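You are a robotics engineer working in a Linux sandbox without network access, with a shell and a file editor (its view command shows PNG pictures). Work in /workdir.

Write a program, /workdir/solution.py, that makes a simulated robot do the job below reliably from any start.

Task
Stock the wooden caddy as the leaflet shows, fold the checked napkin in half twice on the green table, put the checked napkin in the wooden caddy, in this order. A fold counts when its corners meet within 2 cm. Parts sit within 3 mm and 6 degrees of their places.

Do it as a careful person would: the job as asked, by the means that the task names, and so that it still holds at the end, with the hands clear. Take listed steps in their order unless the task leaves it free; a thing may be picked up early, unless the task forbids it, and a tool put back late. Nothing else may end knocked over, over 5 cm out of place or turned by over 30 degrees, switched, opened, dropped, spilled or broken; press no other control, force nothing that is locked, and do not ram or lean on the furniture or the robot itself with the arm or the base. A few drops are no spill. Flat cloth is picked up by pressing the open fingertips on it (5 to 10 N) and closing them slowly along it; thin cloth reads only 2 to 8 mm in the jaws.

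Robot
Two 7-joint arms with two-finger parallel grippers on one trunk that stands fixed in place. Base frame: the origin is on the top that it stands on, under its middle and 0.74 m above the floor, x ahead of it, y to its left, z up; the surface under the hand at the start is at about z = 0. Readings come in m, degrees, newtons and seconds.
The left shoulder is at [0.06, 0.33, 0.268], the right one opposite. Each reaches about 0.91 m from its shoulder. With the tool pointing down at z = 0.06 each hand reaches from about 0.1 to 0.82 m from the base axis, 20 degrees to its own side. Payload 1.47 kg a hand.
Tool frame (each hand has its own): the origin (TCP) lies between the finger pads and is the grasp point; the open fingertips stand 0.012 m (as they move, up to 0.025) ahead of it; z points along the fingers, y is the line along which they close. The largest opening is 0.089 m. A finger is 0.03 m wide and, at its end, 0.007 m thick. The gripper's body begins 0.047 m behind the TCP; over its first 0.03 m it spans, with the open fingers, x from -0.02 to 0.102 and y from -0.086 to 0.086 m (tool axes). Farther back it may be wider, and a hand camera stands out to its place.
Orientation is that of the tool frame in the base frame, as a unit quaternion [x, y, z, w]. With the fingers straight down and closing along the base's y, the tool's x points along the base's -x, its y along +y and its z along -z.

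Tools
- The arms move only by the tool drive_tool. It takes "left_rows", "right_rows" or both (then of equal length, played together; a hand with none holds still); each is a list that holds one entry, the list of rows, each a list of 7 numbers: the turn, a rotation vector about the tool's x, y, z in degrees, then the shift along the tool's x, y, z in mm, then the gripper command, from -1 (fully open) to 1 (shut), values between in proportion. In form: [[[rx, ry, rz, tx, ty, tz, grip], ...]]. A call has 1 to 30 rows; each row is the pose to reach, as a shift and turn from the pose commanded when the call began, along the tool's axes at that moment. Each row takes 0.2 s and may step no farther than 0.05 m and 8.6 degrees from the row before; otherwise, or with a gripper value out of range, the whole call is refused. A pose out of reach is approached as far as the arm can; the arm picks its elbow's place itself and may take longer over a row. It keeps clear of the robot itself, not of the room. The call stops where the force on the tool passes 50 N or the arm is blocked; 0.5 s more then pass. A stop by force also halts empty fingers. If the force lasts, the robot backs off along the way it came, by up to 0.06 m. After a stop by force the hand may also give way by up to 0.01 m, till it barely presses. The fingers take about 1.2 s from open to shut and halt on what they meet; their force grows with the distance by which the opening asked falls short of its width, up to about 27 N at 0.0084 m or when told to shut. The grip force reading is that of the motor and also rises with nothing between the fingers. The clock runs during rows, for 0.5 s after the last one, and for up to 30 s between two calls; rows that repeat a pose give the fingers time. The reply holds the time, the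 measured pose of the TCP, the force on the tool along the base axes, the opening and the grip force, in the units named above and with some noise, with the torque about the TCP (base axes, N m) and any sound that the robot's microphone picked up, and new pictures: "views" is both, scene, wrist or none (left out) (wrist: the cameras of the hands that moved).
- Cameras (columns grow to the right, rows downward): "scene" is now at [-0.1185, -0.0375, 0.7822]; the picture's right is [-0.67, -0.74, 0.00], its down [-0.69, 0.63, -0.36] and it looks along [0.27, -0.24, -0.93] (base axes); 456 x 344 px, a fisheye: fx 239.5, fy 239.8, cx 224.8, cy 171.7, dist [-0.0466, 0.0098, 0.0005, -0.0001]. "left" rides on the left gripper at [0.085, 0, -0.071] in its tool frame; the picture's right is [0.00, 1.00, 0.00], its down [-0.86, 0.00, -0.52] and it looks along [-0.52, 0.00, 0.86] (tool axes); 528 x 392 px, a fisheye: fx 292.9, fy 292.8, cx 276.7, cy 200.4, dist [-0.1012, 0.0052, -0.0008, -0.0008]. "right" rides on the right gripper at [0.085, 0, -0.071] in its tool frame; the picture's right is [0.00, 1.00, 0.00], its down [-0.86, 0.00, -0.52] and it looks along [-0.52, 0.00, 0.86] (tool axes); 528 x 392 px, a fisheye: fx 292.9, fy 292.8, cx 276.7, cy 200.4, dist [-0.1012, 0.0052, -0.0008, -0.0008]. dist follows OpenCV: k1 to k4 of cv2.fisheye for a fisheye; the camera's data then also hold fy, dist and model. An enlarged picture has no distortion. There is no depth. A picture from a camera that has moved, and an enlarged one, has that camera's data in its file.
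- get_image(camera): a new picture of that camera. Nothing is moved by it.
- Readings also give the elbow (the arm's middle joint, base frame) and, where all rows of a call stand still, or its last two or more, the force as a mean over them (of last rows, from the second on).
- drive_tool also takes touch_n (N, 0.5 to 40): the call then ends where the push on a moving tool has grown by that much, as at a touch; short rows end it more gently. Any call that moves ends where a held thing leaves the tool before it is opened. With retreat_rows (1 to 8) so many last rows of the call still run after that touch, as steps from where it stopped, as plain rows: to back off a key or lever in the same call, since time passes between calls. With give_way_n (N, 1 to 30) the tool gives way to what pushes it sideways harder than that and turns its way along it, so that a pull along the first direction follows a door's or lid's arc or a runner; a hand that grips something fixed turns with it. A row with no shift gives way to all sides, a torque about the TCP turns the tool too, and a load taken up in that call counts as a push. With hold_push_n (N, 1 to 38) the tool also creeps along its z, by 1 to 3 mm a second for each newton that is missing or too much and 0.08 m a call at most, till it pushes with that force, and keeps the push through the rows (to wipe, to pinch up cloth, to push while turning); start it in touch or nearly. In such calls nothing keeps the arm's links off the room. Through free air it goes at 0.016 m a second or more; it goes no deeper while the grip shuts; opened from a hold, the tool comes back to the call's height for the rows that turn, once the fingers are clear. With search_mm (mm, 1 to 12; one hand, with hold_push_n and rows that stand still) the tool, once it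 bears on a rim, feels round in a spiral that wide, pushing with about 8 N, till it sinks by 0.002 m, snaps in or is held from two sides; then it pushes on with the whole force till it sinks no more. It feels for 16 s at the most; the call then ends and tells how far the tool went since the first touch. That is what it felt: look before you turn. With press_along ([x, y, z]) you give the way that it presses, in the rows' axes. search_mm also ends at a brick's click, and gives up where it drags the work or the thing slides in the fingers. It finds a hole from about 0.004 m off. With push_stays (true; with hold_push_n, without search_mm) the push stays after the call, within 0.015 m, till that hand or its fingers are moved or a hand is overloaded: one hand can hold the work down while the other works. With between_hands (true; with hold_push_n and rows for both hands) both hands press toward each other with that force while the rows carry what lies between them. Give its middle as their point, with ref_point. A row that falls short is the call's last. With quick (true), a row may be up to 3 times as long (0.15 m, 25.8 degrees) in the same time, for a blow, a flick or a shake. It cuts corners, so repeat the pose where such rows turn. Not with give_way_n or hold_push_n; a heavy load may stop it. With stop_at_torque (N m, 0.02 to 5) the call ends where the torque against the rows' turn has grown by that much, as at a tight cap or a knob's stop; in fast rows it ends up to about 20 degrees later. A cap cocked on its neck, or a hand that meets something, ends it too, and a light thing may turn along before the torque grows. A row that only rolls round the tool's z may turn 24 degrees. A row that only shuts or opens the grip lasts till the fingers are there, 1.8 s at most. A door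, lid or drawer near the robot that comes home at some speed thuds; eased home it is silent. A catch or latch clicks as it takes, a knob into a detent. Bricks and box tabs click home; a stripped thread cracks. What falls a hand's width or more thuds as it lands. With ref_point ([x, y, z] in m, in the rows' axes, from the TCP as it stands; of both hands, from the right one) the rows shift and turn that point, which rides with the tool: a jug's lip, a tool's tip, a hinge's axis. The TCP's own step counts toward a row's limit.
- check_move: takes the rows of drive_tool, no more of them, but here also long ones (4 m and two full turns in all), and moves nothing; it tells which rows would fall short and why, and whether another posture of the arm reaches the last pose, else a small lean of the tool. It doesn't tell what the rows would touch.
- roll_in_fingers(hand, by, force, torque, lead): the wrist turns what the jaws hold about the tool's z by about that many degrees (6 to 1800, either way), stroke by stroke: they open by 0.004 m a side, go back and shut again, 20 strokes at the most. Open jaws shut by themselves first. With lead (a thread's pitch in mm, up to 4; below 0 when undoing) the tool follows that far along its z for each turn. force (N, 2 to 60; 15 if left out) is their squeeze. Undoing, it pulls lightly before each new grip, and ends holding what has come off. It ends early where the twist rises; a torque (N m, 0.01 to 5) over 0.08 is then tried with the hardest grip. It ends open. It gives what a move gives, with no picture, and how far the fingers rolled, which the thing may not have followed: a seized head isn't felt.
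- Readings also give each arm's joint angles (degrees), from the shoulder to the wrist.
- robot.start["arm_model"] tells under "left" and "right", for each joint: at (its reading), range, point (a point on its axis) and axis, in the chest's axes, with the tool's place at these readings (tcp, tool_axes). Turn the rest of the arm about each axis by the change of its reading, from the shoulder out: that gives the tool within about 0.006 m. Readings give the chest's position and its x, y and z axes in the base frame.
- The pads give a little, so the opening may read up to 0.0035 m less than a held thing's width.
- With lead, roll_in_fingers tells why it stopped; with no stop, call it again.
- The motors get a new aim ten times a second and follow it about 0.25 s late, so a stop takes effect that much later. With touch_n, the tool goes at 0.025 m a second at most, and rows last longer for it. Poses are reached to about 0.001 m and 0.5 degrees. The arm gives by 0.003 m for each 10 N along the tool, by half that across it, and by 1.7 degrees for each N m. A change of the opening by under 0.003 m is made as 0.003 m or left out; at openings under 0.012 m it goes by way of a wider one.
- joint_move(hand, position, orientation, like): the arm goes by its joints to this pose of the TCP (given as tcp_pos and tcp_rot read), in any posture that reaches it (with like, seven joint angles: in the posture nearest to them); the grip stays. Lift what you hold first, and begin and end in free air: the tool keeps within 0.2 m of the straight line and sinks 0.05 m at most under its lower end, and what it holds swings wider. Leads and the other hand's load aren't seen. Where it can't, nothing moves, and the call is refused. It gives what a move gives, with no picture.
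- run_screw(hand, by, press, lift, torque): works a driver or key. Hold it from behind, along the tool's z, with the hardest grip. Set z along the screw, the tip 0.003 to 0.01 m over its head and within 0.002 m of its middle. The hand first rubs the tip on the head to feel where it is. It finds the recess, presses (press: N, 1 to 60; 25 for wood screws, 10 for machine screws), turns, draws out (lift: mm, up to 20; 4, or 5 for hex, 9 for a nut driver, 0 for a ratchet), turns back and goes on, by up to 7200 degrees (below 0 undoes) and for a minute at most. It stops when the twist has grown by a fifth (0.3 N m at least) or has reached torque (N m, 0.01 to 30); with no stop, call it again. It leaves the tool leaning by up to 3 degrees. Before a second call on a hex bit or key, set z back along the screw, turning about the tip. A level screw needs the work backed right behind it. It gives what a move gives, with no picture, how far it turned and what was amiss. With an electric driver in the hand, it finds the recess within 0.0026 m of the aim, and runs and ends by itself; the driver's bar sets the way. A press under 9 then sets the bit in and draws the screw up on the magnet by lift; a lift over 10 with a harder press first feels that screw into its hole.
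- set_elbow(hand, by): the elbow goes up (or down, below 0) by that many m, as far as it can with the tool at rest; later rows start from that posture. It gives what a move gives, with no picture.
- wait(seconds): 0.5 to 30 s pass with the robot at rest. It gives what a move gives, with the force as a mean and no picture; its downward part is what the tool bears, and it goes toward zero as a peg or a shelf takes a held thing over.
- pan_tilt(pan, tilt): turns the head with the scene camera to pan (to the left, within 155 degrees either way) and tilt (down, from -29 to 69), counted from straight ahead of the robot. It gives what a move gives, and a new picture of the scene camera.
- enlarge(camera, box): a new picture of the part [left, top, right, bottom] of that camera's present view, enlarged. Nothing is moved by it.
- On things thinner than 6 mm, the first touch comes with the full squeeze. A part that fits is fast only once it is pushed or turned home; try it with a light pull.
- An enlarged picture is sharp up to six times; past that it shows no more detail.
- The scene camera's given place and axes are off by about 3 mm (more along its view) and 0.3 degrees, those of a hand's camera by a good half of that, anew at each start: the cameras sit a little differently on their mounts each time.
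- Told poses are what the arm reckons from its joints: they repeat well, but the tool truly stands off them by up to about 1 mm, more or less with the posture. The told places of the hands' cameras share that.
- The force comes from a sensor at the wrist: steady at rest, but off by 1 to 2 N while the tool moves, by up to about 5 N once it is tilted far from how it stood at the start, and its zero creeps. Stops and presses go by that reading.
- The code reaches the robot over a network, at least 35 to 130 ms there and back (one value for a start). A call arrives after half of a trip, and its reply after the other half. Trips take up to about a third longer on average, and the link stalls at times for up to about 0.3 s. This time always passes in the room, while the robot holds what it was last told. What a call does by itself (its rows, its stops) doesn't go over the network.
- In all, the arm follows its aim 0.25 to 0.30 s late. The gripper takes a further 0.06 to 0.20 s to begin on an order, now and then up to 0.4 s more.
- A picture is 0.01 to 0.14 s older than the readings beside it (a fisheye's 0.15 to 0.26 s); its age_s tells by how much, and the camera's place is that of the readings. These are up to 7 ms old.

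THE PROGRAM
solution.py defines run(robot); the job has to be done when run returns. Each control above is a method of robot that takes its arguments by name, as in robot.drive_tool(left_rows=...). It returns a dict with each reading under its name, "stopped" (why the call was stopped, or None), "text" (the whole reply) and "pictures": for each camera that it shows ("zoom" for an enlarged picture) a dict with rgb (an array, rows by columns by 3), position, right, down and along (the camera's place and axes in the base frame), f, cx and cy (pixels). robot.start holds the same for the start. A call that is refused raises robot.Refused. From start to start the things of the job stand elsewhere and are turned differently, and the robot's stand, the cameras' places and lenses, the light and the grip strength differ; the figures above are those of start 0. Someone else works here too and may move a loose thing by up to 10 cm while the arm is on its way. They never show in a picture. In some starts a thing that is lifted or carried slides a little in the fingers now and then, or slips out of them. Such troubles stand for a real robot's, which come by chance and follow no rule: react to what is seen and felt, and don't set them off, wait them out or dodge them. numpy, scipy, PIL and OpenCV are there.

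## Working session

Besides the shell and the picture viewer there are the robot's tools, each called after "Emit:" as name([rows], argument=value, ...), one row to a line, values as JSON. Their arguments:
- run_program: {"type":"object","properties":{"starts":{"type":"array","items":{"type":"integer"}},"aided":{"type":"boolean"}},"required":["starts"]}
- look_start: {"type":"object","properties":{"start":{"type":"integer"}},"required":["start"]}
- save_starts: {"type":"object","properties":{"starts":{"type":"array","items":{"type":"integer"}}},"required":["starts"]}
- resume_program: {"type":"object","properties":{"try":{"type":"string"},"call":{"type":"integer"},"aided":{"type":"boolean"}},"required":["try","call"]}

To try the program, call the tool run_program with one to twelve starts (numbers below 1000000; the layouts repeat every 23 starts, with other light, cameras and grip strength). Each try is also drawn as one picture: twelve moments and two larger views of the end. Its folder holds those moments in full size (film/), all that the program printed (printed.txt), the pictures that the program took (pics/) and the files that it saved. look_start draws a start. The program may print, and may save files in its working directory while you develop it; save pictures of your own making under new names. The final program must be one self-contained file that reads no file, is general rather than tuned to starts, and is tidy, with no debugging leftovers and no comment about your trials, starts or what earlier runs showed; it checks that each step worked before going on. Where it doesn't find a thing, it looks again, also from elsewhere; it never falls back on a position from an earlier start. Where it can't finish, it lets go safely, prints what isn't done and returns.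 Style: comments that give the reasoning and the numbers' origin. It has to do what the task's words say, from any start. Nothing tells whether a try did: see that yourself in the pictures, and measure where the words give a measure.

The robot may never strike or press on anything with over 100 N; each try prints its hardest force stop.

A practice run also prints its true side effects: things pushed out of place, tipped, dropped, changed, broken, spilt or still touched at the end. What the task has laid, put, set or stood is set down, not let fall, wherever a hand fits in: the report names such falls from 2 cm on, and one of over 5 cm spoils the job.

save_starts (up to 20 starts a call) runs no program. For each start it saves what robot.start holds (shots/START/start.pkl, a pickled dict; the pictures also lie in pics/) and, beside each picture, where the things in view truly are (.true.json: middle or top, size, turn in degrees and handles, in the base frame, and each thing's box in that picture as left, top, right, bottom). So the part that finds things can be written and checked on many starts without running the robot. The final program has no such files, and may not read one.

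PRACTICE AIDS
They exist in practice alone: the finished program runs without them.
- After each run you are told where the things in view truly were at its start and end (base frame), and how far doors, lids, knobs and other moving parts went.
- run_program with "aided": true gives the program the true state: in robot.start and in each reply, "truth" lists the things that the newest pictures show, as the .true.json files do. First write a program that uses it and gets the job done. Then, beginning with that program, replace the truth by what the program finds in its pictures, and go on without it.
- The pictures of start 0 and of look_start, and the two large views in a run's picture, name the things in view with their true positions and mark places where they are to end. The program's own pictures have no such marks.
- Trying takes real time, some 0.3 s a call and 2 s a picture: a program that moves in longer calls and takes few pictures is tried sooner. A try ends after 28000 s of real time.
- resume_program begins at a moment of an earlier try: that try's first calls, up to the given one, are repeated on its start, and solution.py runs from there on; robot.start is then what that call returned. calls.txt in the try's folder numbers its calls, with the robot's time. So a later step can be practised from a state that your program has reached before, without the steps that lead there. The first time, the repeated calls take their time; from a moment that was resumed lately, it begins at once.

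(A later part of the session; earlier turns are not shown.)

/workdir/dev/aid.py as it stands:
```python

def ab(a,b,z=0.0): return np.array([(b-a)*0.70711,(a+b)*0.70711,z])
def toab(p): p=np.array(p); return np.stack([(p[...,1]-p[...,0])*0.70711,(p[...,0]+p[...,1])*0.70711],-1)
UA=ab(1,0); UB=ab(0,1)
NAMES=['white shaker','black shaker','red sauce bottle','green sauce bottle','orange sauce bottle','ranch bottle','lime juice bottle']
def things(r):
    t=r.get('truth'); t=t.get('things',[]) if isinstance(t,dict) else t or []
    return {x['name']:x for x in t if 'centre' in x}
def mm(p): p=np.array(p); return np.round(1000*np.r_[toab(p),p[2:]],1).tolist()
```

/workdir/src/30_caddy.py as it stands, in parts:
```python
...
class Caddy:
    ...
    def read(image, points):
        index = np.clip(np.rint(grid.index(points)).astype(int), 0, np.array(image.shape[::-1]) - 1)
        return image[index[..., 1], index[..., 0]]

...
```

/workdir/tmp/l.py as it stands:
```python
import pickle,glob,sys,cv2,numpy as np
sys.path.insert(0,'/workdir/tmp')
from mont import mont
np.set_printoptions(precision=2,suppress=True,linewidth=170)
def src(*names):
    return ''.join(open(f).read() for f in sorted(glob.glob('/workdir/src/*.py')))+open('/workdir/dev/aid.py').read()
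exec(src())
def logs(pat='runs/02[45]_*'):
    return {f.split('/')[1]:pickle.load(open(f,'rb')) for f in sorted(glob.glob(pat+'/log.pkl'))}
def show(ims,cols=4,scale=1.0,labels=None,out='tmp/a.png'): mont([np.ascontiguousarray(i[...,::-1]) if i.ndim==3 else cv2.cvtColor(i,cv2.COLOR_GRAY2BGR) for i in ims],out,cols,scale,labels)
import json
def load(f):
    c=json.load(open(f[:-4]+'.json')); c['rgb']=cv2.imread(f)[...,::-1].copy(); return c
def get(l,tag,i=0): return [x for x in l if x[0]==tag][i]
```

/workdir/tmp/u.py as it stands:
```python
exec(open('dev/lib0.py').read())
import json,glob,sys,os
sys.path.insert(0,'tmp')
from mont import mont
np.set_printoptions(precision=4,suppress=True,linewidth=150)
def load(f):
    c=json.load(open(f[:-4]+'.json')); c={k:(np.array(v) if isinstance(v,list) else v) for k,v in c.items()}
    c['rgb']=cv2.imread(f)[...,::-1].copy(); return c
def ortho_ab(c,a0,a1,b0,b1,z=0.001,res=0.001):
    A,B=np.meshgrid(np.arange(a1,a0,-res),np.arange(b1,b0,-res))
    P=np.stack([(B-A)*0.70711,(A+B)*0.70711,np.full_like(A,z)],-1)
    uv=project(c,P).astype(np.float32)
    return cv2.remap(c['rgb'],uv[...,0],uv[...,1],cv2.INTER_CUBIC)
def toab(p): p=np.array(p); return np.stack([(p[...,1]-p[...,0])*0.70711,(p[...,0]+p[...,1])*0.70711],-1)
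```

```bash
cd /workdir && cat dev/lib0.py | head -250
```

```text
import time, pickle
import numpy as np, cv2
from scipy.spatial.transform import Rotation as Rot, Slerp

def unit(v):
    v=np.asarray(v,float); return v/np.linalg.norm(v)
def down(yaw, tilt=0.0, roll=0.0):
    """tool pointing down; yaw = heading of tool's -x (the camera looks that way); tilt leans fingers toward heading"""
    return Rot.from_euler('z',yaw,degrees=True)*Rot.from_euler('y',180-tilt,degrees=True)*Rot.from_euler('x',roll,degrees=True)
class Bot:
    def __init__(s,robot):
        s.r=robot; s.last=robot.start if 'left_tcp_pos' in robot.start else robot.wait(seconds=0.5); s.n=0
        s.grip={h:(-1.0 if s.last[h+'_gripper_width']>0.08 else 1-2*s.last[h+'_gripper_width']/0.089 if s.last[h+'_grasp_force']<3 else 1.0) for h in('left','right')}
        s.st=dict(s.last)
    def upd(s,r):
        s.last=r; s.st.update(r); return r
    def pos(s,h): return np.array(s.st[h+'_tcp_pos'])
    def rot(s,h): return Rot.from_quat(s.st[h+'_tcp_rot'])
    def play(s,paths,views='none',**kw):
        """paths: hand -> list of (pos, rot, grip)"""
        n=max(len(p) for p in paths.values())
        base={h:(s.pos(h),s.rot(h)) for h in paths}
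        for i in range(0,n,30):
            a={}
            for h,p in paths.items():
                p=p+[p[-1]]*(n-len(p)); p0,R0=base[h]
                a[h+'_rows']=[[[*map(float,(R0.inv()*R).as_rotvec(degrees=True)),*map(float,1000*R0.inv().apply(q-p0)),float(g)] for q,R,g in p[i:i+30]]]
                q,R,g=p[i:i+30][-1]; base[h]=(np.array(q),R); s.grip[h]=g
            r=s.upd(s.r.drive_tool(views=views if i+30>=n else 'none',**a,**kw))
            if r['stopped']:
                print('stopped:',r['stopped'][:90]) if 'touch_n' not in kw else 0; break
        return r
    def line(s,h,way,step=0.04,astep=7.5,start=None,grip=None):
        p,R=start or (s.pos(h),s.rot(h)); out=[]; g=s.grip[h] if grip is None else grip
        for q,Q in way:
            q=p if q is None else np.array(q,float); Q=R if Q is None else Q
            d=(R.inv()*Q).as_rotvec()
            n=int(max(1,np.ceil(np.linalg.norm(q-p)/step),np.ceil(np.degrees(np.linalg.norm(d))/astep)))
            out+=[(p+(q-p)*k/n,R*Rot.from_rotvec(d*k/n),g) for k in range(1,n+1)]
            p,R=q,Q
        return out
    def go(s,h,p=None,R=None,step=0.04,grip=None,**kw):
        r=s.play({h:s.line(h,[(p,R)],step,grip=grip)},**kw)
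        if p is not None and np.linalg.norm(s.pos(h)-p)>0.009 and not r['stopped']: print('SHORT',h,np.round(s.pos(h)-p,4), [l for l in r['text'].split('\n') if 'reach' in l])
        return r
    def pic(s,c):
        return s.r.get_image(camera=c)['pictures'][c]
    def show(s,h):
        print(h,np.round(s.pos(h),4),'F',s.st[h+'_force'],'w',s.st[h+'_gripper_width'],'gf',s.st[h+'_grasp_force'],'J',s.st[h+'_joint angles'],'t',s.st['clock'])

class Kin:
    def __init__(s,start,h):
        m=start['arm_model'][h]; c=np.array(start['chest position'])
        s.at=np.array(m['at']); s.rng=np.array(m['range']); s.pt=np.array(m['point'])+c
        s.ax=np.array([unit(a) for a in m['axis']]); s.tcp=np.array(m['tcp'])+c
        s.R=Rot.from_matrix(np.array(m['tool_axes']).T).as_matrix()
    def fk(s,q):
        R=np.eye(3); t=np.zeros(3); P=[];A=[]
        for p,a,d in zip(s.pt,s.ax,np.radians(np.asarray(q)-s.at)):
            P.append(R@p+t);A.append(R@a)
            M=cv2.Rodrigues(a*d)[0]; t=t+R@(p-M@p); R=R@M
        return R@s.tcp+t,R@s.R,np.array(P),np.array(A)
    def ik(s,p,Rr,q0,pref=None):
        q=np.array(q0,float); Rm=Rr.as_matrix()
        for i in range(200):
            t,R,P,A=s.fk(q)
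            e=np.r_[p-t,0.3*Rot.from_matrix(Rm@R.T).as_rotvec()]
            J=np.vstack([np.cross(A,t-P).T,0.3*A.T])
            Ji=J.T@np.linalg.inv(J@J.T+1e-5*np.eye(6))
            d=Ji@e
            z=np.zeros(7); z[2]=-0.3*np.radians(q[2]-(pref or 0))
            d=d+(np.eye(7)-Ji@J)@z
            d*=min(1,0.2/max(abs(d).max(),1e-9))
            q=np.clip(q+np.degrees(d),s.rng[:,0],s.rng[:,1])
            if abs(d).max()<1e-4: break
        return q,np.linalg.norm(e)

def jgo(b,h,p,R,j7=None):
    if not hasattr(b,'K'): b.K={a:Kin(ARM,a) for a in('left','right')}
    K=b.K[h]; s=1 if h=='right' else -1
    az=np.degrees(np.arctan2(p[1]+s*0.33,p[0]-0.06))
    best=None
    for w in ([-120,0,120] if j7 is None else [j7]):
        q,e=K.ik(np.array(p),R,[s*az,10,0,110,0,60,w])
        c=e*1e4+abs(q[6])*0.01+abs(q[2])
        if best is None or c<best[0]: best=(c,q)
    r=b.upd(b.r.joint_move(hand=h,position=list(map(float,p)),orientation=list(map(float,R.as_quat())),like=list(map(float,best[1]))))
    if r['stopped']: print('jstop',r['stopped'])
    return r
def project(c,P):
    d=np.asarray(P,float)-c['position']; x,y,z=d@c['right'],d@c['down'],d@c['along']
    if c.get('model')=='fisheye':
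        r=np.hypot(x,y)+1e-12; t=np.arctan2(r,z); k=c['dist']
        s=t*(1+k[0]*t**2+k[1]*t**4+k[2]*t**6+k[3]*t**8)/r
    else: s=1/z
    return np.stack([c['cx']+c['f']*x*s,c['cy']+c.get('fy',c['f'])*y*s],-1)
def zoom(b,c,P,pad=4):
    uv=project(c[1],P); lo=uv.min(0)-pad; hi=uv.max(0)+pad
    H,W=c[1]['rgb'].shape[:2]
    box=[int(max(0,lo[0])),int(max(0,lo[1])),int(min(W,hi[0])),int(min(H,hi[1]))]
    return b.r.enlarge(camera=c[0],box=box)['pictures']['zoom']
def ab(a,b,z=0.0): return np.array([(b-a)*0.70711,(a+b)*0.70711,z])
ARM={'arm_model': {'left': {'at': [30.16, 10.52, 11.82, 92.89, -2.17, 76.85, -137.72], 'range': [[-175.0, 175.0], [-116.0, 118.0], [-175.0, 175.0], [-3.0, 181.0], [-175.0, 175.0], [-95.0, 178.0], [-175.0, 175.0]], 'point': [[0.06, 0.33, 0.0], [0.06, 0.33, 0.0], [0.1062, 0.3031, 0.2881], [0.1445, 0.2685, 0.2787], [0.4063, 0.0344, 0.2761], [0.4063, 0.0344, 0.2761], [0.4625, -0.0167, 0.179]], 'axis': [[0.0, 0.0, -1.0], [0.5023, 0.8647, 0.0], [-0.1578, 0.0917, -0.9832], [0.6659, 0.7451, -0.0374], [-0.7203, 0.6551, 0.2279], [0.6728, 0.7399, -0.0005], [0.0007, 0.0001, 1.0]], 'slides': [False, False, False, False, False, False, False], 'tcp': [0.4624, -0.0168, 0.0292], 'tool_axes': [[-1.0, 0.0, 0.0007], [0.0, 1.0, -0.0001], [-0.0007, -0.0001, -1.0]]}, 'right': {'at': [-69.02, -22.89, 38.52, 126.43, 14.67, 72.22, 142.62], 'range': [[-175.0, 175.0], [-116.0, 118.0], [-175.0, 175.0], [-3.0, 181.0], [-175.0, 175.0], [-95.0, 178.0], [-175.0, 175.0]], 'point': [[0.06, -0.33, 0.0], [0.06, -0.33, 0.0], [0.0192, -0.2236, 0.27], [0.0633, -0.2472, 0.2859], [0.3529, -0.4432, 0.2539], [0.3529, -0.4432, 0.2539], [0.4136, -0.4895, 0.1571]], 'axis': [[0.0, 0.0, 1.0], [0.9337, 0.3581, 0.0], [-0.1393, 0.3632, 0.9213], [0.5251, 0.8158, -0.2422], [0.7582, -0.5777, -0.3022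], [0.6059, 0.7956, -0.0009], [0.0021, -0.0026, -1.0]], 'slides': [False, False, False, False, False, False, False], 'tcp': [0.4139, -0.4899, 0.0073], 'tool_axes': [[-1.0, -0.0015, -0.0021], [-0.0015, 1.0, -0.0026], [0.0021, -0.0026, -1.0]]}}, 'chest position': [-0.0001, 0.0002, 0.2681]}
def gcmd(w): return float(np.clip(1-2*w/0.089,-1,1))
def truth(b,name='checked napkin',r=None):
    r=r or b.r.get_image(camera='scene')
    for t in r.get('truth',{}).get('things',[]) if isinstance(r.get('truth'),dict) else r.get('truth',[]):
        if t['name']==name: return t
def snap(b,tag='',pts=None):
    r=b.r.get_image(camera='scene'); t=truth(b,r=r)
    if t: print('TRUE',tag,t['own_corners'],'open',t['lies_open'],'top',t['top_z'])
    z=zoom(b,('scene',r['pictures']['scene']),pts or [[x,y,0] for x in (0.0,0.5) for y in(-0.25,0.25)])
    return t,z
def st(b,h): return f"{h} {np.round(b.pos(h),4)} F{b.st[h+'_force']} w {b.st[h+'_gripper_width']} gf {b.st[h+'_grasp_force']} t {b.st['clock']}"
def pinch(b,h,p,R,w=0.05,push=7,nclose=8,lift=0.03,z0=0.03,v=False):
    p=np.array([p[0],p[1],0.0])
    b.play({h:b.line(h,[(p+[0,0,0.08],R),(p+[0,0,z0+0.01],R),(p+[0,0,z0],R)],grip=gcmd(w))})
    q=(b.pos(h),b.rot(h))
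    r=b.play({h:[(*q,gcmd(w))]*8},hold_push_n=push)
    if v: print('  pressed',st(b,h))
    q=(b.pos(h),b.rot(h))
    r=b.play({h:[(*q,g) for g in np.linspace(gcmd(w),1,nclose)]+[(*q,1)]*2},hold_push_n=push)
    if v: print('  closed',st(b,h))
    if lift: b.go(h,b.pos(h)+[0,0,lift])
    print('pinch',st(b,h))
    return b.st[h+'_gripper_width']>0.0008
def both(b,wl,wr,step=0.03,grip=None,**kw):
    """paired waypoints"""
    P={'left':[], 'right':[]}; cur={h:(b.pos(h),b.rot(h)) for h in P}
    for l,r in zip(wl,wr):
        tg={'left':l,'right':r}
        tg={h:(cur[h][0] if t[0] is None else np.array(t[0],float),cur[h][1] if t[1] is None else t[1]) for h,t in tg.items()}
        n=int(max(1,*[max(np.ceil(np.linalg.norm(tg[h][0]-cur[h][0])/step),np.ceil(np.degrees((cur[h][1].inv()*tg[h][1]).magnitude())/7)) for h in P]))
        for h in P:
            d=(cur[h][1].inv()*tg[h][1]).as_rotvec()
            P[h]+=[(cur[h][0]+(tg[h][0]-cur[h][0])*k/n,cur[h][1]*Rot.from_rotvec(d*k/n),b.grip[h] if grip is None else grip) for k in range(1,n+1)]
        cur=tg
    r=b.play(P,**kw)
    for h in P:
        if np.linalg.norm(b.pos(h)-cur[h][0])>0.005: print('SHORT',h,np.round(b.pos(h)-cur[h][0],3),[l for l in r['text'].split('\n') if 'reach' in l])
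    return r
IDX={(0.4624, -0.0169, 0.2972): 0, (0.4617, -0.0314, 0.3497): 1, (0.4623, -0.0084, 0.2998): 2, (0.462, -0.0273, 0.3345): 3, (0.3884, -0.0516, 0.3072): 4, (0.4631, -0.0003, 0.3517): 5, (0.4594, -0.0556, 0.2593): 6, (0.3856, -0.0672, 0.3259): 7, (0.3888, -0.0491, 0.2877): 8, (0.4618, -0.0276, 0.2679): 9, (0.4616, -0.0295, 0.2942): 10, (0.3165, -0.0455, 0.3668): 11, (0.4617, -0.0334, 0.2991): 12, (0.3872, -0.0578, 0.2994): 13, (0.5322, 0.0039, 0.2807): 14, (0.4626, -0.0045, 0.359): 15, (0.3864, -0.0627, 0.2865): 16, (0.4632, -0.0071, 0.3423): 17, (0.3183, -0.0313, 0.3667): 18, (0.4569, -0.0726, 0.2665): 19, (0.4632, 0.0065, 0.3008): 20, (0.4629, 0.002, 0.3414): 21, (0.4628, -0.0074, 0.2937): 22}
def idx(robot):
    p=np.array(robot.start['left_tcp_pos']); return min((np.linalg.norm(p-k),v) for k,v in IDX.items())[1]
def dirv(a): return np.array([np.cos(np.radians(a)),np.sin(np.radians(a)),0])
def stretch(b,lim=1.5,maxd=0.1):
    for k in range(int(maxd/0.008)):
        u=unit(b.pos('left')-b.pos('right'))
        f=(np.array(b.st['right_force'])-b.st['left_force'])@u/2
        if f>lim/2: break
        both(b,[(b.pos('left')+u*0.004,None)],[(b.pos('right')-u*0.004,None)])
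    D=np.linalg.norm(b.pos('left')-b.pos('right')); print('stretched',round(D,4),round(f,1)); return D-0.002*f
TIP=0.025
def tipgo(p,R): return np.array(p,float)-R.apply([0,0,TIP]),R
def heading(v): return np.degrees(np.arctan2(v[1],v[0]))
def lean(R,toward,deg):
    """hand's body leans toward that horizontal direction"""
    return Rot.from_rotvec(np.cross([0,0,1],unit(toward))*np.radians(deg))*R
def pinch2(b,h,edge,out,R,eo=0.005,w=0.04,push=7,bias=0.0,lift=0.0,z0=0.031,pin=1.0):
    """edge: point on the hem; out: outward direction; inner finger stays"""
    edge=np.array([edge[0],edge[1],0.0]); p=edge-out*(eo+w/2); R=lean(R,out,bias)
    b.play({h:b.line(h,[tipgo(p+[0,0,0.055],R),tipgo(p+[0,0,z0-0.015],R),tipgo(p+[0,0,z0-0.025],R)],grip=gcmd(w))})
    q=(b.pos(h),b.rot(h))
    r=b.play({h:[(*q,gcmd(w))]*6},hold_push_n=push)
    q,Q=(b.pos(h),b.rot(h))
    ws=list(np.linspace(w,0.013,int((w-0.013)/0.0036)+1))[1:]
    rows=[(q-out*pin*(w-x)/2,Q,gcmd(x)) for x in ws]+[(q-out*pin*(w-0.008)/2,Q,1)]+[(q-out*pin*(w-0.003)/2,Q,1)]*3
    r=b.play({h:rows},hold_push_n=push)
    if lift: b.go(h,b.pos(h)+[0,0,lift])
    print('pinch',st(b,h),r['stopped'])
    return b.st[h+'_gripper_width']>0.0008
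def spread0(b):
    robot=b.r
    jgo(b,'left',[0.30,0.2,0.25],down(180))
    b.go('right',[0.45,-0.45,0.40])
    jgo(b,'right',[0.35,-0.2,0.3],down(180))
    robot.pan_tilt(pan=0,tilt=69)
    ok=pinch2(b,'left',[0.168,0.155],dirv(94),down(184),eo=0.0,w=0.05,lift=0.02)
    ok&=pinch2(b,'right',[0.12,-0.092],dirv(260),down(170),eo=0.0,w=0.05,lift=0.02)
    if not ok: return False
    both(b,[([0.22,0.12,0.15],down(180)),([0.25,0.125,0.40],None)],[([0.2,-0.09,0.15],down(180)),([0.25,-0.125,0.40],None)])
    D=stretch(b)-0.002
    def pr(bb,z,yaw=225): return (ab(-0.19+D/2,bb,z),down(yaw)),(ab(-0.19-D/2,bb,z),down(yaw))
    W=[pr(0.35,0.40),pr(0.35,0.33),pr(0.28,0.24),pr(0.14,0.08),pr(0.085,0.035)]
    both(b,[w[0] for w in W],[w[1] for w in W])
    both(b,[(None,None)]*3,[(None,None)]*3,grip=gcmd(0.05))
    park(b)
    return True
def park(b):
    both(b,[(b.pos('left')+[0,0,0.08],None),([0.35,0.3,0.25],down(160))],[(b.pos('right')+[0,0,0.08],None),([0.42,-0.32,0.25],down(160))])
def pinch3(b,h,p,R,w=0.05,push=7,lift=0.006,z0=0.008,hover=0.05):
    p=np.array([p[0],p[1],0.0])
    b.play({h:b.line(h,[tipgo(p+[0,0,hover],R),tipgo(p+[0,0,z0+0.008],R),tipgo(p+[0,0,z0],R)],grip=gcmd(w))})
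    if np.linalg.norm(tip(b,h)-p-[0,0,z0])>0.005: print('PINCH SHORT',tip(b,h)-p,[l for l in b.last['text'].split('\n') if 'reach' in l])
    q=(b.pos(h),b.rot(h))
    r=b.play({h:[(*q,gcmd(w))]*6},hold_push_n=push)
    q=(b.pos(h),b.rot(h))
    ws=list(np.linspace(w,0.013,int((w-0.013)/0.005)+1))[1:]
    r=b.play({h:[(*q,gcmd(x)) for x in ws]+[(*q,1)]*2},hold_push_n=push)
    g=b.st[h+'_grasp_force']
    if lift: b.go(h,b.pos(h)+[0,0,lift])
    print('pinch',h,np.round(tip(b,h)-p,4),b.st[h+'_gripper_width'],g,b.st[h+'_grasp_force'],r['stopped'] or '')
    return b.st[h+'_gripper_width']>0.0008
def tip(b,h): return b.pos(h)+b.rot(h).apply([0,0,TIP])
def spread0(b):
    robot=b.r
    jgo(b,'left',[0.30,0.2,0.25],down(180))
    b.go('right',[0.45,-0.45,0.40])
    jgo(b,'right',[0.35,-0.2,0.3],down(180))
    robot.pan_tilt(pan=0,tilt=69)
    ok=pinch3(b,'left',np.array([0.168,0.155,0])+0.026*dirv(-86),down(184),w=0.056,lift=0.02)
    ok&=pinch3(b,'right',np.array([0.12,-0.092,0])+0.026*dirv(80),down(170),w=0.056,lift=0.02)
    if not ok: return False
    both(b,[([0.22,0.12,0.15],down(180)),([0.25,0.122,0.40],None)],[([0.2,-0.09,0.15],down(180)),([0.25,-0.122,0.40],None)])
    D=stretch(b)
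    def pr(bb,z,yaw=225): return (ab(-0.185+D/2,bb,z),down(yaw)),(ab(-0.185-D/2,bb,z),down(yaw))
    W=[pr(0.34,0.40),pr(0.34,0.33),pr(0.27,0.24),pr(0.13,0.08),pr(0.08,0.035)]
    both(b,[w[0] for w in W],[w[1] for w in W])
    both(b,[(None,None)]*3,[(None,None)]*3,grip=gcmd(0.05))
    park(b)
    return True
def park(b):
    both(b,[(b.pos('left')+[0,0,0.08],None),([0.36,0.3,0.22],down(160))],[(b.pos('right')+[0,0,0.08],None),([0.42,-0.32,0.22],down(160))])
def pair(b,way,D,Rs,step=0.03,**kw):
    """way: list of (mid tip point, line direction right->left, lean vector deg)"""
    W={h:[tipgo(np.array(m)+s*D/2*u,lean(Rs(h,u),l,np.linalg.norm(l)) if np.linalg.norm(l) else Rs(h,u)) for m,u,l in way] for h,s in(('left',1),('right',-1))}
    return both(b,W['left'],W['right'],step=step,**kw)
def miss(t):
    C=np.array(t['own_corners']); print('  gaps mm',{f'{i}{j}':int(1000*np.linalg.norm(C[i]-C[j])) for i in range(4) for j in range(i) if np.linalg.norm(C[i]-C[j])<0.12})
UA=ab(1,0); UB=ab(0,1); Z0=np.zeros(3)

def jaws(b,h,r=60):
    return b.r.enlarge(camera=h,box=[277-r,245-r,277+r,245+r])['pictures']['zoom']
def pinch4(b,h,edge,out,R,e=0.025,gap=0.008,push=7,bias=2.0,lift=0.0,pin=1.0,dw=0.0036):
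    """inner finger's face e inside the hem, outer finger's face gap outside"""
    w=e+gap; edge=np.array([edge[0],edge[1],0.0]); p=edge+out*(gap-w/2); R=lean(R,out,bias)
    b.play({h:b.line(h,[tipgo(p+[0,0,0.05],R),tipgo(p+[0,0,0.016],R),tipgo(p+[0,0,0.006],R)],grip=gcmd(w))})
    q=(b.pos(h),b.rot(h))
    r=b.play({h:[(*q,gcmd(w))]*8},hold_push_n=push)
    s0=f"{np.round(tip(b,h)-p,4)} F{b.st[h+'_force']} T{b.st[h+'_wrist_torque']}"
    q,Q=(b.pos(h),b.rot(h))
    ws=list(np.linspace(w,0.013,int((w-0.013)/dw)+1))[1:]
    rows=[(q-out*pin*(w-x)/2,Q,gcmd(x)) for x in ws]+[(q-out*pin*(w-0.008)/2,Q,1)]+[(q-out*pin*(w-0.003)/2,Q,1)]*3
    r=b.play({h:rows},hold_push_n=push)
    if lift: b.go(h,b.pos(h)+[0,0,lift])
    print('pinch',h,s0,'w',b.st[h+'_gripper_width'],b.st[h+'_grasp_force'],r['stopped'] or '')
    return b.st[h+'_gripper_width']>0.0008
def notes(r): return [l for l in r['text'].split('\n') if not l.startswith(('left_','right_','chest','head','clock','left joints allow','right joints allow'))]
def chk(b,ways):
    a={}
```

```bash
cd /workdir && cat dev/lib0.py | tail -n +251; cat tmp/t2.py tmp/mont.py tmp/o.py; ls runs | tail -30
```

```text
    for h,w in ways.items():
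        p0,R0=b.pos(h),b.rot(h)
        a[h+'_rows']=[[[*map(float,(R0.inv()*R).as_rotvec(degrees=True)),*map(float,1000*R0.inv().apply(q-p0)),float(b.grip[h])] for q,R in w]]
    return b.r.check_move(**a)
def pinch5(b,h,edge,out,R,e=0.03,gap=0.008,push=7,bias=2.0,lift=0.0,pin=1.0,dw=0.0036,film=0):
    w=e+gap; edge=np.array([edge[0],edge[1],0.0]); p=edge+out*(gap-w/2); R=lean(R,out,bias)
    b.play({h:b.line(h,[tipgo(p+[0,0,0.05],R),tipgo(p+[0,0,0.016],R),tipgo(p+[0,0,0.006],R)],grip=gcmd(w))})
    q=(b.pos(h),b.rot(h))
    r=b.play({h:[(*q,gcmd(w))]*8},hold_push_n=push)
    s0=f"{np.round(1000*(tip(b,h)-p),1)} F{b.st[h+'_force']} T{b.st[h+'_wrist_torque']}"
    q,Q=(b.pos(h),b.rot(h))
    ws=list(np.linspace(w,0.013,int((w-0.013)/dw)+1))[1:]
    rows=[(q-out*pin*(w-x)/2,Q,gcmd(x)) for x in ws]+[(q-out*pin*(w-0.003)/2,Q,gcmd(0.013))]
    if film:
        jaws(b,h)
        n=len(rows); cuts=[0,n//3,2*n//3,n]
        for i in range(3):
            dz=b.pos(h)[2]-q[2]
            b.play({h:[(x+[0,0,dz],y,g) for x,y,g in rows[cuts[i]:cuts[i+1]]]},hold_push_n=push); jaws(b,h)
    else: r=b.play({h:rows},hold_push_n=push)
    r=b.play({h:[(b.pos(h),b.rot(h),1)]})
    if film: jaws(b,h)
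    if lift: b.go(h,b.pos(h)+[0,0,lift])
    if film: jaws(b,h)
    print('pinch',h,s0,'w',b.st[h+'_gripper_width'],b.st[h+'_grasp_force'],r['stopped'] or '')
    return b.st[h+'_gripper_width']>0.0005
def toab(p): p=np.array(p); return np.stack([(p[...,1]-p[...,0])*0.70711,(p[...,0]+p[...,1])*0.70711],-1)
def corners(b,tag=''):
    r=b.r.get_image(camera='scene'); t=truth(b,r=r); C=np.array(t['own_corners'])
    z=zoom(b,('scene',r['pictures']['scene']),[ab(a,bb) for a in (-0.38,0.02) for bb in(0.08,0.34)] if tag!='tray' else [ab(a,bb) for a in (-0.68,-0.35) for bb in(0.02,0.34)])
    print(tag,'ab',np.round(1000*toab(C)).astype(int).tolist(),'z',np.round(1000*C[:,2]).astype(int).tolist(),'open',t['lies_open'],'top',t['top_z'],{f'{i}{j}':int(1000*np.linalg.norm(C[i]-C[j])) for i in range(4) for j in range(i) if np.linalg.norm(C[i]-C[j])<0.12})
    return C*[1,1,0]
def tips(b,ways,step=0.03,**kw):
    return both(b,[tipgo(*w) for w in ways['left']],[tipgo(*w) for w in ways['right']],step=step,**kw)
def release(b,hs,out,w=0.04,shift=1.0):
    """open; the inner finger stays"""
    P={}
    for h in hs:
        p,R=b.pos(h),b.rot(h); o=out[h] if isinstance(out,dict) else out
        P[h]=[(p+o*shift*x/2,R,gcmd(x)) for x in np.linspace(0.013,w,5)]
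        P[h]+=[P[h][-1]]*2
    b.play(P)
def fold1(b,e=0.026,inset=0.015,a0=-0.185,b0=0.13,zr=0.006):
    jgo(b,'left',[0.22,0.16,0.2],down(49))
    b.go('right',[0.45,-0.45,0.40])
    jgo(b,'right',[0.25,-0.15,0.2],down(125))
    b.r.pan_tilt(pan=0,tilt=69)
    C=np.array(truth(b)['own_corners'])*[1,1,0]
    ok=pinch5(b,'left',C[3]+inset*dirv(229),dirv(139),down(49),e=e,lift=0.02); jaws(b,'left')
    ok&=pinch5(b,'right',C[2]+inset*dirv(125),dirv(215),down(125),e=e,lift=0.02); jaws(b,'right')
    if not ok: return False
    tips(b,{'left':[([0.2,0.13,0.12],down(75)),([0.24,0.135,0.25],down(90)),(ab(a0+0.135,b0,0.38),down(135))],'right':[([0.17,-0.1,0.12],down(110)),([0.2,-0.135,0.25],down(100)),(ab(a0-0.135,b0,0.38),down(135))]})
    D=stretch(b)
    R=down(135)
    W=[(b0,0.34),(b0+0.01,0.315),(b0+0.07,0.245),(b0+0.2,0.125)]
    tips(b,{h:[(ab(a0+s*D/2,x,z),R) for x,z in W] for h,s in(('left',1),('right',-1))})
    C=corners(b,'laid')
    u=unit(C[0]-C[1]); back=np.cross(u,[0,0,1]); back*=np.sign(back@UB); m=(C[0]+C[1])/2; R=down(heading(u))
    W=[(0.15,0.13),(0.09,0.10),(0.05,0.06),(e-0.002,0.02),(e-0.002,zr)]
    tips(b,{h:[(m+u*s*D/2+back*x+[0,0,z],R) for x,z in W] for h,s in(('left',1),('right',-1))},step=0.02)

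    release(b,['left','right'],-back)
    park(b)
    return True
def park(b):
    both(b,[(b.pos('left')+[0,0,0.08],None),([0.36,0.3,0.22],down(180))],[(b.pos('right')+[0,0,0.08],None),([0.42,-0.32,0.22],down(180))])
def wrench(b,h): return np.array(b.st[h+'_force']),np.array(b.st[h+'_wrist_torque'])
def cop(b,h,zero):
    F,T=wrench(b,h); F=F-zero[0]; T=T-zero[1]
    r=np.array([(-TIP*F[0]-T[1])/F[2],(T[0]-TIP*F[1])/F[2],0]); return r,F
def pinch6(b,h,edge,out,R,e=0.03,gap=0.006,t=0.001,push=8,lift=0.0,dw=0.0036,film=0,pin=1.0,hover=0.05,maxb=12):
    """t: how much higher the inner fingertip stands than the outer one"""
    w=e+gap; edge=np.array([edge[0],edge[1],0.0]); p=edge+out*(gap-w/2)
    def Rw(x): return lean(R,out,min(maxb,np.degrees(t/(x+0.009)))+1e-6)
    b.play({h:b.line(h,[tipgo(p+[0,0,hover],Rw(w)),tipgo(p+[0,0,0.018],Rw(w)),tipgo(p+[0,0,0.005+t],Rw(w))],grip=gcmd(w))})
    z=wrench(b,h)
    b.play({h:[(b.pos(h),b.rot(h),gcmd(w))]*7},hold_push_n=push)
    r,F=cop(b,h,z); s0=f"z{1000*tip(b,h)[2]:.1f} cop{1000*r@out:.0f} F{F[2]:.1f}"
    q=tip(b,h); E=b.rot(h)*Rw(w).inv()
    ws=list(np.linspace(w,0.013,int((w-0.013)/dw)+1))[1:]
    rows=[(*tipgo(q-out*pin*(w-x)/2,E*Rw(x)),gcmd(x)) for x in ws]
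    rows+=[(*rows[-1][:2],1)]*2
    if film: jaws(b,h)
    r=b.play({h:rows},hold_push_n=push)
    w1=b.st[h+'_gripper_width']
    if lift: r=b.go(h,b.pos(h)+[0,0,lift])
    if film: jaws(b,h)
    print('pinch',h,s0,'w',w1,b.st[h+'_gripper_width'],b.st[h+'_grasp_force'],r['stopped'] or '')
    return b.st[h+'_gripper_width']>0.0005
def fold1(b,e=0.026,inset=0.015,a0=-0.185,b0=0.13,zr=0.006,**kw):
    C=np.array(truth(b)['own_corners'])*[1,1,0]
    ok=pinch6(b,'left',C[3]+inset*dirv(229),dirv(139),down(49),e=e,lift=0.02,**kw)
    ok&=pinch6(b,'right',C[2]+inset*dirv(125),dirv(215),down(125),e=e,lift=0.02,**kw)
    if not ok: return False
    tips(b,{'left':[([0.2,0.13,0.12],down(75)),([0.24,0.135,0.25],down(90)),(ab(a0+0.135,b0,0.38),down(135))],'right':[([0.17,-0.1,0.12],down(110)),([0.2,-0.135,0.25],down(100)),(ab(a0-0.135,b0,0.38),down(135))]})
    D=stretch(b)
    R=down(135)
    W=[(b0,0.34),(b0+0.01,0.315),(b0+0.07,0.245),(b0+0.2,0.125)]
    tips(b,{h:[(ab(a0+s*D/2,x,z),R) for x,z in W] for h,s in(('left',1),('right',-1))})
    C=corners(b,'laid')
    u=unit(C[0]-C[1]); back=np.cross(u,[0,0,1]); back*=np.sign(back@UB); m=(C[0]+C[1])/2; R=down(heading(u))
    W=[(0.15,0.13),(0.09,0.10),(0.05,0.06),(e-0.002,0.02),(e-0.002,zr)]
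    tips(b,{h:[(m+u*s*D/2+back*x+[0,0,z],R) for x,z in W] for h,s in(('left',1),('right',-1))},step=0.02)

    release(b,['left','right'],-back)
    park(b)
    return True
def begin(b):
    jgo(b,'left',[0.22,0.16,0.2],down(49))
    b.go('right',[0.45,-0.45,0.40])
    jgo(b,'right',[0.25,-0.15,0.2],down(125))
    b.r.pan_tilt(pan=0,tilt=69)
def drag(b,h,p,d,R,push=3,z0=0.006,step=0.008):
    p=np.array([p[0],p[1],0.0])
    b.play({h:b.line(h,[tipgo(p+[0,0,0.05],R),tipgo(p+[0,0,z0+0.012],R),tipgo(p+[0,0,z0],R)],grip=gcmd(0.013))})
    b.play({h:[(b.pos(h),b.rot(h),gcmd(0.013))]*6},hold_push_n=push)
    b.play({h:b.line(h,[(b.pos(h)+d,None)],step)},hold_push_n=push)
    b.go(h,b.pos(h)+[0,0,0.04])
def unpinch(b,h,out,w,push=4,pin=1.0):
    b.play({h:[(b.pos(h),b.rot(h),1)]*6},hold_push_n=push)
    p,R=b.pos(h),b.rot(h)
    rows=[(p+out*pin*x/2,R,gcmd(x)) for x in np.linspace(0.013,w,8)]
    r=b.play({h:rows+[rows[-1]]*2},hold_push_n=push)
    b.go(h,b.pos(h)+[0,0,0.03])
def fold1(b,e=0.055,inset=0.015,a0=-0.185,b0=0.13,zr=0.008,gap=-0.006,mode=0,**kw):
    C=np.array(truth(b)['own_corners'])*[1,1,0]
    drag(b,'right',C[2]+0.016*dirv(125)-0.016*dirv(215),0.04*dirv(215),down(125))
    C=corners(b,'dragged')
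    ok=pinch6(b,'left',C[3]+inset*dirv(229),dirv(139),down(49),e=e,gap=gap,lift=0.02,**kw)
    ok&=pinch6(b,'right',C[2]+inset*dirv(125),dirv(215),down(125),e=e,gap=gap,lift=0.02,**kw)
    if not ok: return False
    tips(b,{'left':[([0.2,0.13,0.12],down(75)),([0.24,0.135,0.25],down(90)),(ab(a0+0.135,b0,0.36),down(135))],'right':[([0.17,-0.1,0.12],down(110)),([0.2,-0.135,0.25],down(100)),(ab(a0-0.135,b0,0.36),down(135))]})
    D=stretch(b)
    R=down(135); L=0.33-e
    W=[(b0,L+0.02),(b0+0.01,L-0.005),(b0+0.07,L-0.07),(b0+0.2,L-0.19)]
    tips(b,{h:[(ab(a0+s*D/2,x,z),R) for x,z in W] for h,s in(('left',1),('right',-1))})
    C=corners(b,'laid')
    u=unit(C[0]-C[1]); back=np.cross(u,[0,0,1]); back*=np.sign(back@UB); m=(C[0]+C[1])/2; R=down(heading(u))
    W=[(0.16,0.09),(0.11,0.075),(0.075,0.045),(e,0.02),(e,zr)]
    tips(b,{h:[(m+u*s*D/2+back*x+[0,0,z],R) for x,z in W] for h,s in(('left',1),('right',-1))},step=0.02)

    if mode==0:
        for h in('left','right'): unpinch(b,h,-back,e+gap)
    else: release(b,['left','right'],-back,w=e+gap+0.01)
    park(b)
    return True
def letgo(b,hs,w=0.03,back=0.045):
    b.play({h:[(b.pos(h),b.rot(h),gcmd(0.012))]*2+b.line(h,[(b.pos(h)-b.rot(h).apply([0,0,back])+[0,0,0.006],None)],0.012,grip=gcmd(w)) for h in hs})
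def fold1(b,e=0.038,inset=0.015,a0=-0.18,b0=0.325,zr=0.014,gap=0.006,th=40,**kw):
    C=np.array(truth(b)['own_corners'])*[1,1,0]
    drag(b,'right',C[2]+0.016*dirv(125)-0.016*dirv(215),0.04*dirv(215),down(125))
    C=np.array(truth(b)['own_corners'])*[1,1,0]
    ok=pinch6(b,'left',C[3]+inset*dirv(229),dirv(139),down(49),e=e,gap=gap,lift=0.02,**kw)
    ok&=pinch6(b,'right',C[2]+inset*dirv(125),dirv(215),down(125),e=e,gap=gap,lift=0.02,**kw)
    if not ok: return False
    tips(b,{'left':[([0.2,0.13,0.12],down(75)),([0.24,0.135,0.25],down(90)),(ab(a0+0.14,0.3,0.36),down(135))],'right':[([0.17,-0.1,0.12],down(110)),([0.2,-0.135,0.25],down(100)),(ab(a0-0.14,0.3,0.36),down(135))]})
    D=stretch(b)
    R=down(135); L=0.33-e
    W=[(0.40,L+0.05),(0.40,L-0.06),(0.33,L-0.075),(0.2,0.145),(b0-0.235,0.10)]
    tips(b,{h:[(ab(a0+s*D/2,x,z),R) for x,z in W] for h,s in(('left',1),('right',-1))},step=0.025)
    C=corners(b,'laid')
    u=unit(C[0]-C[1]); fw=np.cross(u,[0,0,1]); fw*=np.sign(fw@UB); m=(C[0]+C[1])/2; R=down(heading(u))
    W=[(0.17,0.125,5),(0.11,0.10,20),(0.065,0.06,th),(e,0.025,th),(e,zr,th)]
    tips(b,{h:[(m+u*s*D/2-fw*x+[0,0,z],lean(R,fw,l)) for x,z,l in W] for h,s in(('left',1),('right',-1))},step=0.02)

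    letgo(b,['left','right'])
    park(b)
    return True
def corners(b,tag=''):
    r=b.r.get_image(camera='scene'); t=truth(b,r=r); C=np.array(t['own_corners'])
    z=zoom(b,('scene',r['pictures']['scene']),[ab(a,bb) for a in (-0.38,0.02) for bb in(0.1,0.38)] if tag!='tray' else [ab(a,bb) for a in (-0.68,-0.35) for bb in(0.02,0.34)])
    print(tag,'ab',np.round(1000*toab(C)).astype(int).tolist(),'z',np.round(1000*C[:,2]).astype(int).tolist(),'open',t['lies_open'],'top',t['top_z'],{f'{i}{j}':int(1000*np.linalg.norm(C[i]-C[j])) for i in range(4) for j in range(i) if np.linalg.norm(C[i]-C[j])<0.12})
    return C*[1,1,0]
def park(b):
    both(b,[(b.pos('left')*[1,1,0]+[0,0,0.11],down(heading(-b.rot('left').apply([1,0,0])))),([0.36,0.3,0.22],down(180))],[(b.pos('right')*[1,1,0]+[0,0,0.11],down(heading(-b.rot('right').apply([1,0,0])))),([0.42,-0.32,0.22],down(180))])
def grab2(b,pl,pr,out,e,t,**kw):
    u=unit(pl-pr); R=down(heading(u)+180)
    ok=pinch6(b,'left',pl,out,R,e=e,t=t,hover=0.08,**kw); jaws(b,'left')
    b.play({'left':b.line('left',[tipgo(tip(b,'left')+[0,0,0.006],lean(R,u,12))])})
    ok&=pinch6(b,'right',pr,out,R,e=e,t=t,hover=0.08,**kw); jaws(b,'right')
    return ok
def fold2(b,C,e=0.04,t=0.002,th=35,zr=0.018,inset=0.008,W=0.163,**kw):
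    A=(C[0]+C[3])/2; B=(C[1]+C[2])/2; fw=unit(B-A); u=np.cross([0,0,1],fw); u*=np.sign(u@UB); R=down(heading(u)+180)
    if not grab2(b,A-u*inset,A-u*(W-inset),-fw,e,t,**kw): return False
    S=np.linalg.norm(B-A)-2*e; P={h:tip(b,h)*[1,1,0] for h in('left','right')}
    Wy=[(0.08,0.025,0),(0.28,0.07,3),(0.5,0.10,10),(0.76,0.078,25),(0.94,0.04,th),(1,zr,th)]
    tips(b,{h:[(P[h]+fw*S*x+[0,0,z],lean(lean(R,u,s),fw,l+1e-6)) for x,z,l in Wy] for h,s in(('left',8),('right',-2))},step=0.02)

    letgo(b,['left','right'])
    park(b)
    return True
def press(b,h,p,R,push=10,n=8,w=0.013,z0=0.008,up=0.04):
    p=np.array([p[0],p[1],0.0])
    b.play({h:b.line(h,[tipgo(p+[0,0,0.05],R),tipgo(p+[0,0,z0+0.012],R),tipgo(p+[0,0,z0],R)],grip=gcmd(w))})
    b.play({h:[(b.pos(h),b.rot(h),gcmd(w))]*n},hold_push_n=push)
    b.go(h,b.pos(h)+[0,0,up])
def tr(b,tag=''):
    t=truth(b); C=np.array(t['own_corners'])
    print(tag,np.round(1000*np.c_[toab(C),C[:,2]]).astype(int).tolist(),t['top_z'],{f'{i}{j}':int(1000*np.linalg.norm(C[i]-C[j])) for i in range(4) for j in range(i) if np.linalg.norm(C[i]-C[j])<0.12})
    return C*[1,1,0]
def up(b,hs,z):
    b.play({h:b.line(h,[(b.pos(h)+[0,0,z],None)]) for h in hs})
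def press2(b,P,R,push=10,z0=0.01):
    b.play({h:b.line(h,[tipgo(p+[0,0,0.06],R),tipgo(p+[0,0,z0+0.012],R),tipgo(p+[0,0,z0],R)],grip=gcmd(0.013)) for h,p in P.items()})
    for h in P: b.play({h:[(b.pos(h),b.rot(h),gcmd(0.013))]*7},hold_push_n=push)
    up(b,P,0.05)
def grab2(b,pl,pr,out,e,t,yaw,**kw):
    u=unit(pl-pr); R=down(heading(u)+yaw); P={'left':pl,'right':pr}
    h1,h2,s=('left','right',1) if yaw else ('right','left',-1)
    b.play({h1:b.line(h1,[tipgo(P[h1]+[0,0,0.1],R)]),h2:b.line(h2,[tipgo(P[h2]-s*u*0.1+[0,0,0.12],R)])})
    ok=pinch6(b,h1,P[h1],out,R,e=e,t=t,hover=0.06,**kw); jaws(b,h1)
    up(b,[h1],0.008)
    b.play({h1:b.line(h1,[tipgo(tip(b,h1)*[1,1,0]+[0,0,0.007],lean(R,s*u,12))])})
    ok&=pinch6(b,h2,P[h2],out,R,e=e,t=t,hover=0.06,**kw); jaws(b,h2)
    up(b,[h2],0.008)
    return ok
def fold2(b,C,e=0.04,t=0.002,th=35,zr=0.018,inset=0.012,W=0.163,over=0.008,**kw):
    A=(C[0]+C[3])/2; B=(C[1]+C[2])/2; fw=unit(B-A); u=np.cross([0,0,1],fw); u*=np.sign(u@UB); R=down(heading(u)+180)
    if not grab2(b,A-u*inset,A-u*(W-inset+0.004),-fw,e,t,180,**kw): return False
    S=np.linalg.norm(B-A)-2*e+over; P={h:tip(b,h)*[1,1,0] for h in('left','right')}
    Wy=[(0.08,0.025,0),(0.28,0.07,3),(0.5,0.10,10),(0.76,0.078,25),(0.94,0.04,th),(1,zr,th)]
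    tips(b,{h:[(P[h]+fw*S*x+[0,0,z],lean(lean(R,u,s),fw,l+1e-6)) for x,z,l in Wy] for h,s in(('left',10),('right',-2))},step=0.02)
    letgo(b,['left','right'])
    park(b)
    return True
def carry(b,C,side,flip,e=0.042,t=0.004,W=0.163,inset=0.012,th=30,zr=0.022):
    c=toab(C); a0=c[:,0].min()+0.004; b1=c[:,1].max() if side>0 else c[:,1].mean()-W
    if not grab2(b,ab(a0+W-inset,b1),ab(a0+inset,b1),side*UB,e,t,0): return False
    R=down(135); P={h:toab(tip(b,h)) for h in('left','right')}; D=P['left'][0]-P['right'][0]; a1=(P['left'][0]+P['right'][0])/2; b0=P['left'][1]; L=W-e
    d=-side if flip else side; am=-0.5
    Wy=[(a1,b0-side*0.06,0.07,0),(a1,b0-side*0.10,L+0.01,0),(a1,b0-side*0.1,L+0.06,0)]
    if d<0: Wy+=[(am,0.35,L+0.06,0),(am,0.35,L+0.015,0),(am,0.26,L-0.03,0.3),(am,0.21,0.06,0.8),(am,0.295-L,0.006+zr,1)]
    else: Wy+=[(am,0.11,L+0.06,0),(am,0.11,L+0.005,0),(am,0.17,L-0.02,0.3),(am,0.225,0.06,0.8),(am,0.13+L,0.006+zr,1)]
    tips(b,{h:[(ab(a+s*D/2,x,z),lean(lean(R,UA,l),d*UB,k*(th if flip else -10)+1e-6)) for a,x,z,k in Wy] for h,s,l in(('left',1,2),('right',-1,-10))},step=0.02)
    if flip: letgo(b,['left','right'])
    else: release(b,['left','right'],d*UB,w=0.05)
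    both(b,[(b.pos('left')*[1,1,0]+[0,0,0.16],down(135)),([0.36,0.3,0.22],down(180))],[(b.pos('right')*[1,1,0]-UA*0.03+[0,0,0.16],down(135)),([0.42,-0.45,0.35],down(135))])
    return True
exec(open('tmp/l.py').read())
L=logs(); MO=pickle.load(open('tmp/mounts.pkl','rb'))
for n,l in L.items():
    s=n[-2:]; s2='  '
    for k,K in enumerate(LEAFLET):
        try: x=get(l,'hole%d'%k,-1); c=x[2][NAMES[k]]
        except: continue
        v=View(x[1]).remount(MO[n]); f=held_foot(v,K,x[3],Rot.from_quat(x[4])); D=held_foot.dbg
        s+=f" {1000*(x[3][2]-c['foot_top_z'][0]):.0f}:{1000*f[2]:.0f},{1000*f[1]:.1f}({D[:,0].max()-D[abs(D[:,2]-f[2])>0.008,0].max():.2f})"
        if k>1: continue
        x=get(l,'hover%d'%k); o=get(l,'over'); c=x[2][NAMES[k]]['centre']
        f=snap_bottle([View(y[1]).remount(MO[n]) for y in(x,o)],K,at(c)+[0.003,0.002,0]); s2+=' '+str(mm(f-at(c))).replace(', ',',')
    print(s,s2)
import sys,cv2,numpy as np
def mont(files,out,cols=4,scale=1.0,labels=None):
    ims=[cv2.imread(f) if isinstance(f,str) else f for f in files]
    ims=[cv2.resize(i,None,fx=scale,fy=scale,interpolation=cv2.INTER_CUBIC if scale>1 else cv2.INTER_AREA) for i in ims]
    h=max(i.shape[0] for i in ims);w=max(i.shape[1] for i in ims)
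    rows=(len(ims)+cols-1)//cols
    M=np.zeros((rows*h,cols*w,3),np.uint8)
    for k,i in enumerate(ims):
        i=i.copy()
        cv2.putText(i,str(labels[k] if labels else k),(5,18),0,0.6,(0,255,255),2)
        M[k//cols*h:k//cols*h+i.shape[0],k%cols*w:k%cols*w+i.shape[1]]=i
    cv2.imwrite(out,M)
if __name__=='__main__':
    mont(sys.argv[4:],sys.argv[1],int(sys.argv[2]),float(sys.argv[3]),[f.split('/')[-1][:-4] for f in sys.argv[4:]])
import sys; exec(open('tmp/u.py').read())
# usage: o.py cols res a0 a1 b0 b1 files
cols=int(sys.argv[1]); res=float(sys.argv[2])/1000; A=[float(x)/1000 for x in sys.argv[3:7]]; fs=sys.argv[7:]
ims=[]
for f in fs:
    im=ortho_ab(load(f),*A,res=res)[...,::-1].copy()
    for a in np.arange(np.ceil(A[0]*10)/10,A[1],0.1): cv2.putText(im,f'|{a:.1f}',(int((A[1]-a)/res)-2,im.shape[0]-3),0,0.4,(255,255,0))
    for a in np.arange(np.ceil(A[2]*10)/10,A[3],0.1): cv2.putText(im,f'_{a:.1f}',(0,int((A[3]-a)/res)),0,0.4,(255,255,0))
    ims.append(im)
mont(ims,'tmp/a.png',cols,1.0,[f.split('/')[1]+' '+f.split('/')[-1][:3] for f in fs])
020_start1
021_start1
022_start0
022_start1
022_start2
022_start3
023_start0
023_start24
023_start25
023_start26
023_start27
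023_start28
024_start29
024_start30
025_start31
025_start32
025_start33
025_start34
025_start35
025_start36
025_start37
025_start38
025_start39
025_start40
025_start41
025_start42
026_start31
026_start36
026_start38
026_start40
```

```bash
cd /workdir && cat > tmp/t3.py <<'E'
exec(open('tmp/l.py').read())
L=logs('runs/026_*')
for n,l in L.items():
    print(n,[(i,c[0],mm(x3)[2]) for i,(c,p,t,x3,q) in enumerate(l)])
l=L['026_start31']
show([x[1]['rgb'] for x in l[3:15]],4,0.8,out='tmp/a.png')
E
python3 tmp/t3.py
```

```text
026_start31 [(0, 's', 379.8), (1, 's', 379.8), (2, 'r', 220.1), (3, 'r', 220.0), (4, 'r', 340.1), (5, 'r', 220.0), (6, 'r', 219.9), (7, 'r', 278.5), (8, 'r', 160.6), (9, 'r', 159.3), (10, 'r', 205.0), (11, 'r', 160.7), (12, 'r', 159.3), (13, 'r', 159.7), (14, 'r', 203.7), (15, 'r', 159.4), (16, 'r', 278.4), (17, 'r', 279.3), (18, 'r', 280.5), (19, 'r', 279.2), (20, 'r', 280.3), (21, 'r', 280.0), (22, 'r', 279.9), (23, 'r', 280.3)]
026_start36 [(0, 's', 379.7), (1, 's', 379.7), (2, 'r', 220.3), (3, 'r', 220.2), (4, 'r', 278.7), (5, 'r', 160.2), (6, 'r', 160.0), (7, 'r', 204.2), (8, 'r', 160.1), (9, 'r', 160.9), (10, 'r', 158.9), (11, 'r', 204.2), (12, 'r', 160.3), (13, 'r', 279.0), (14, 'r', 279.3), (15, 'r', 279.4), (16, 'r', 280.3), (17, 'r', 279.4), (18, 'r', 279.2), (19, 'r', 280.0), (20, 'r', 280.6)]
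026_start38 [(0, 's', 380.5), (1, 's', 380.5), (2, 'r', 220.0), (3, 'r', 220.2), (4, 'r', 279.7), (5, 'r', 160.3), (6, 'r', 159.9), (7, 'r', 204.9), (8, 'r', 160.4), (9, 'r', 160.1), (10, 'r', 159.9), (11, 'r', 204.5), (12, 'r', 160.9), (13, 'r', 279.4), (14, 'r', 280.7), (15, 'r', 280.3), (16, 'r', 279.6), (17, 'r', 280.3), (18, 'r', 280.2), (19, 'r', 278.5), (20, 'r', 279.2)]
026_start40 [(0, 's', 380.4), (1, 's', 380.4), (2, 'r', 220.3), (3, 'r', 220.6), (4, 'r', 279.3), (5, 'r', 161.1), (6, 'r', 159.2), (7, 'r', 204.8), (8, 'r', 159.9), (9, 'r', 161.0), (10, 'r', 158.7), (11, 'r', 205.1), (12, 'r', 160.1), (13, 'r', 279.5), (14, 'r', 280.2), (15, 'r', 279.4), (16, 'r', 280.2), (17, 'r', 280.5), (18, 'r', 279.7), (19, 'r', 278.9), (20, 'r', 279.7)]
```

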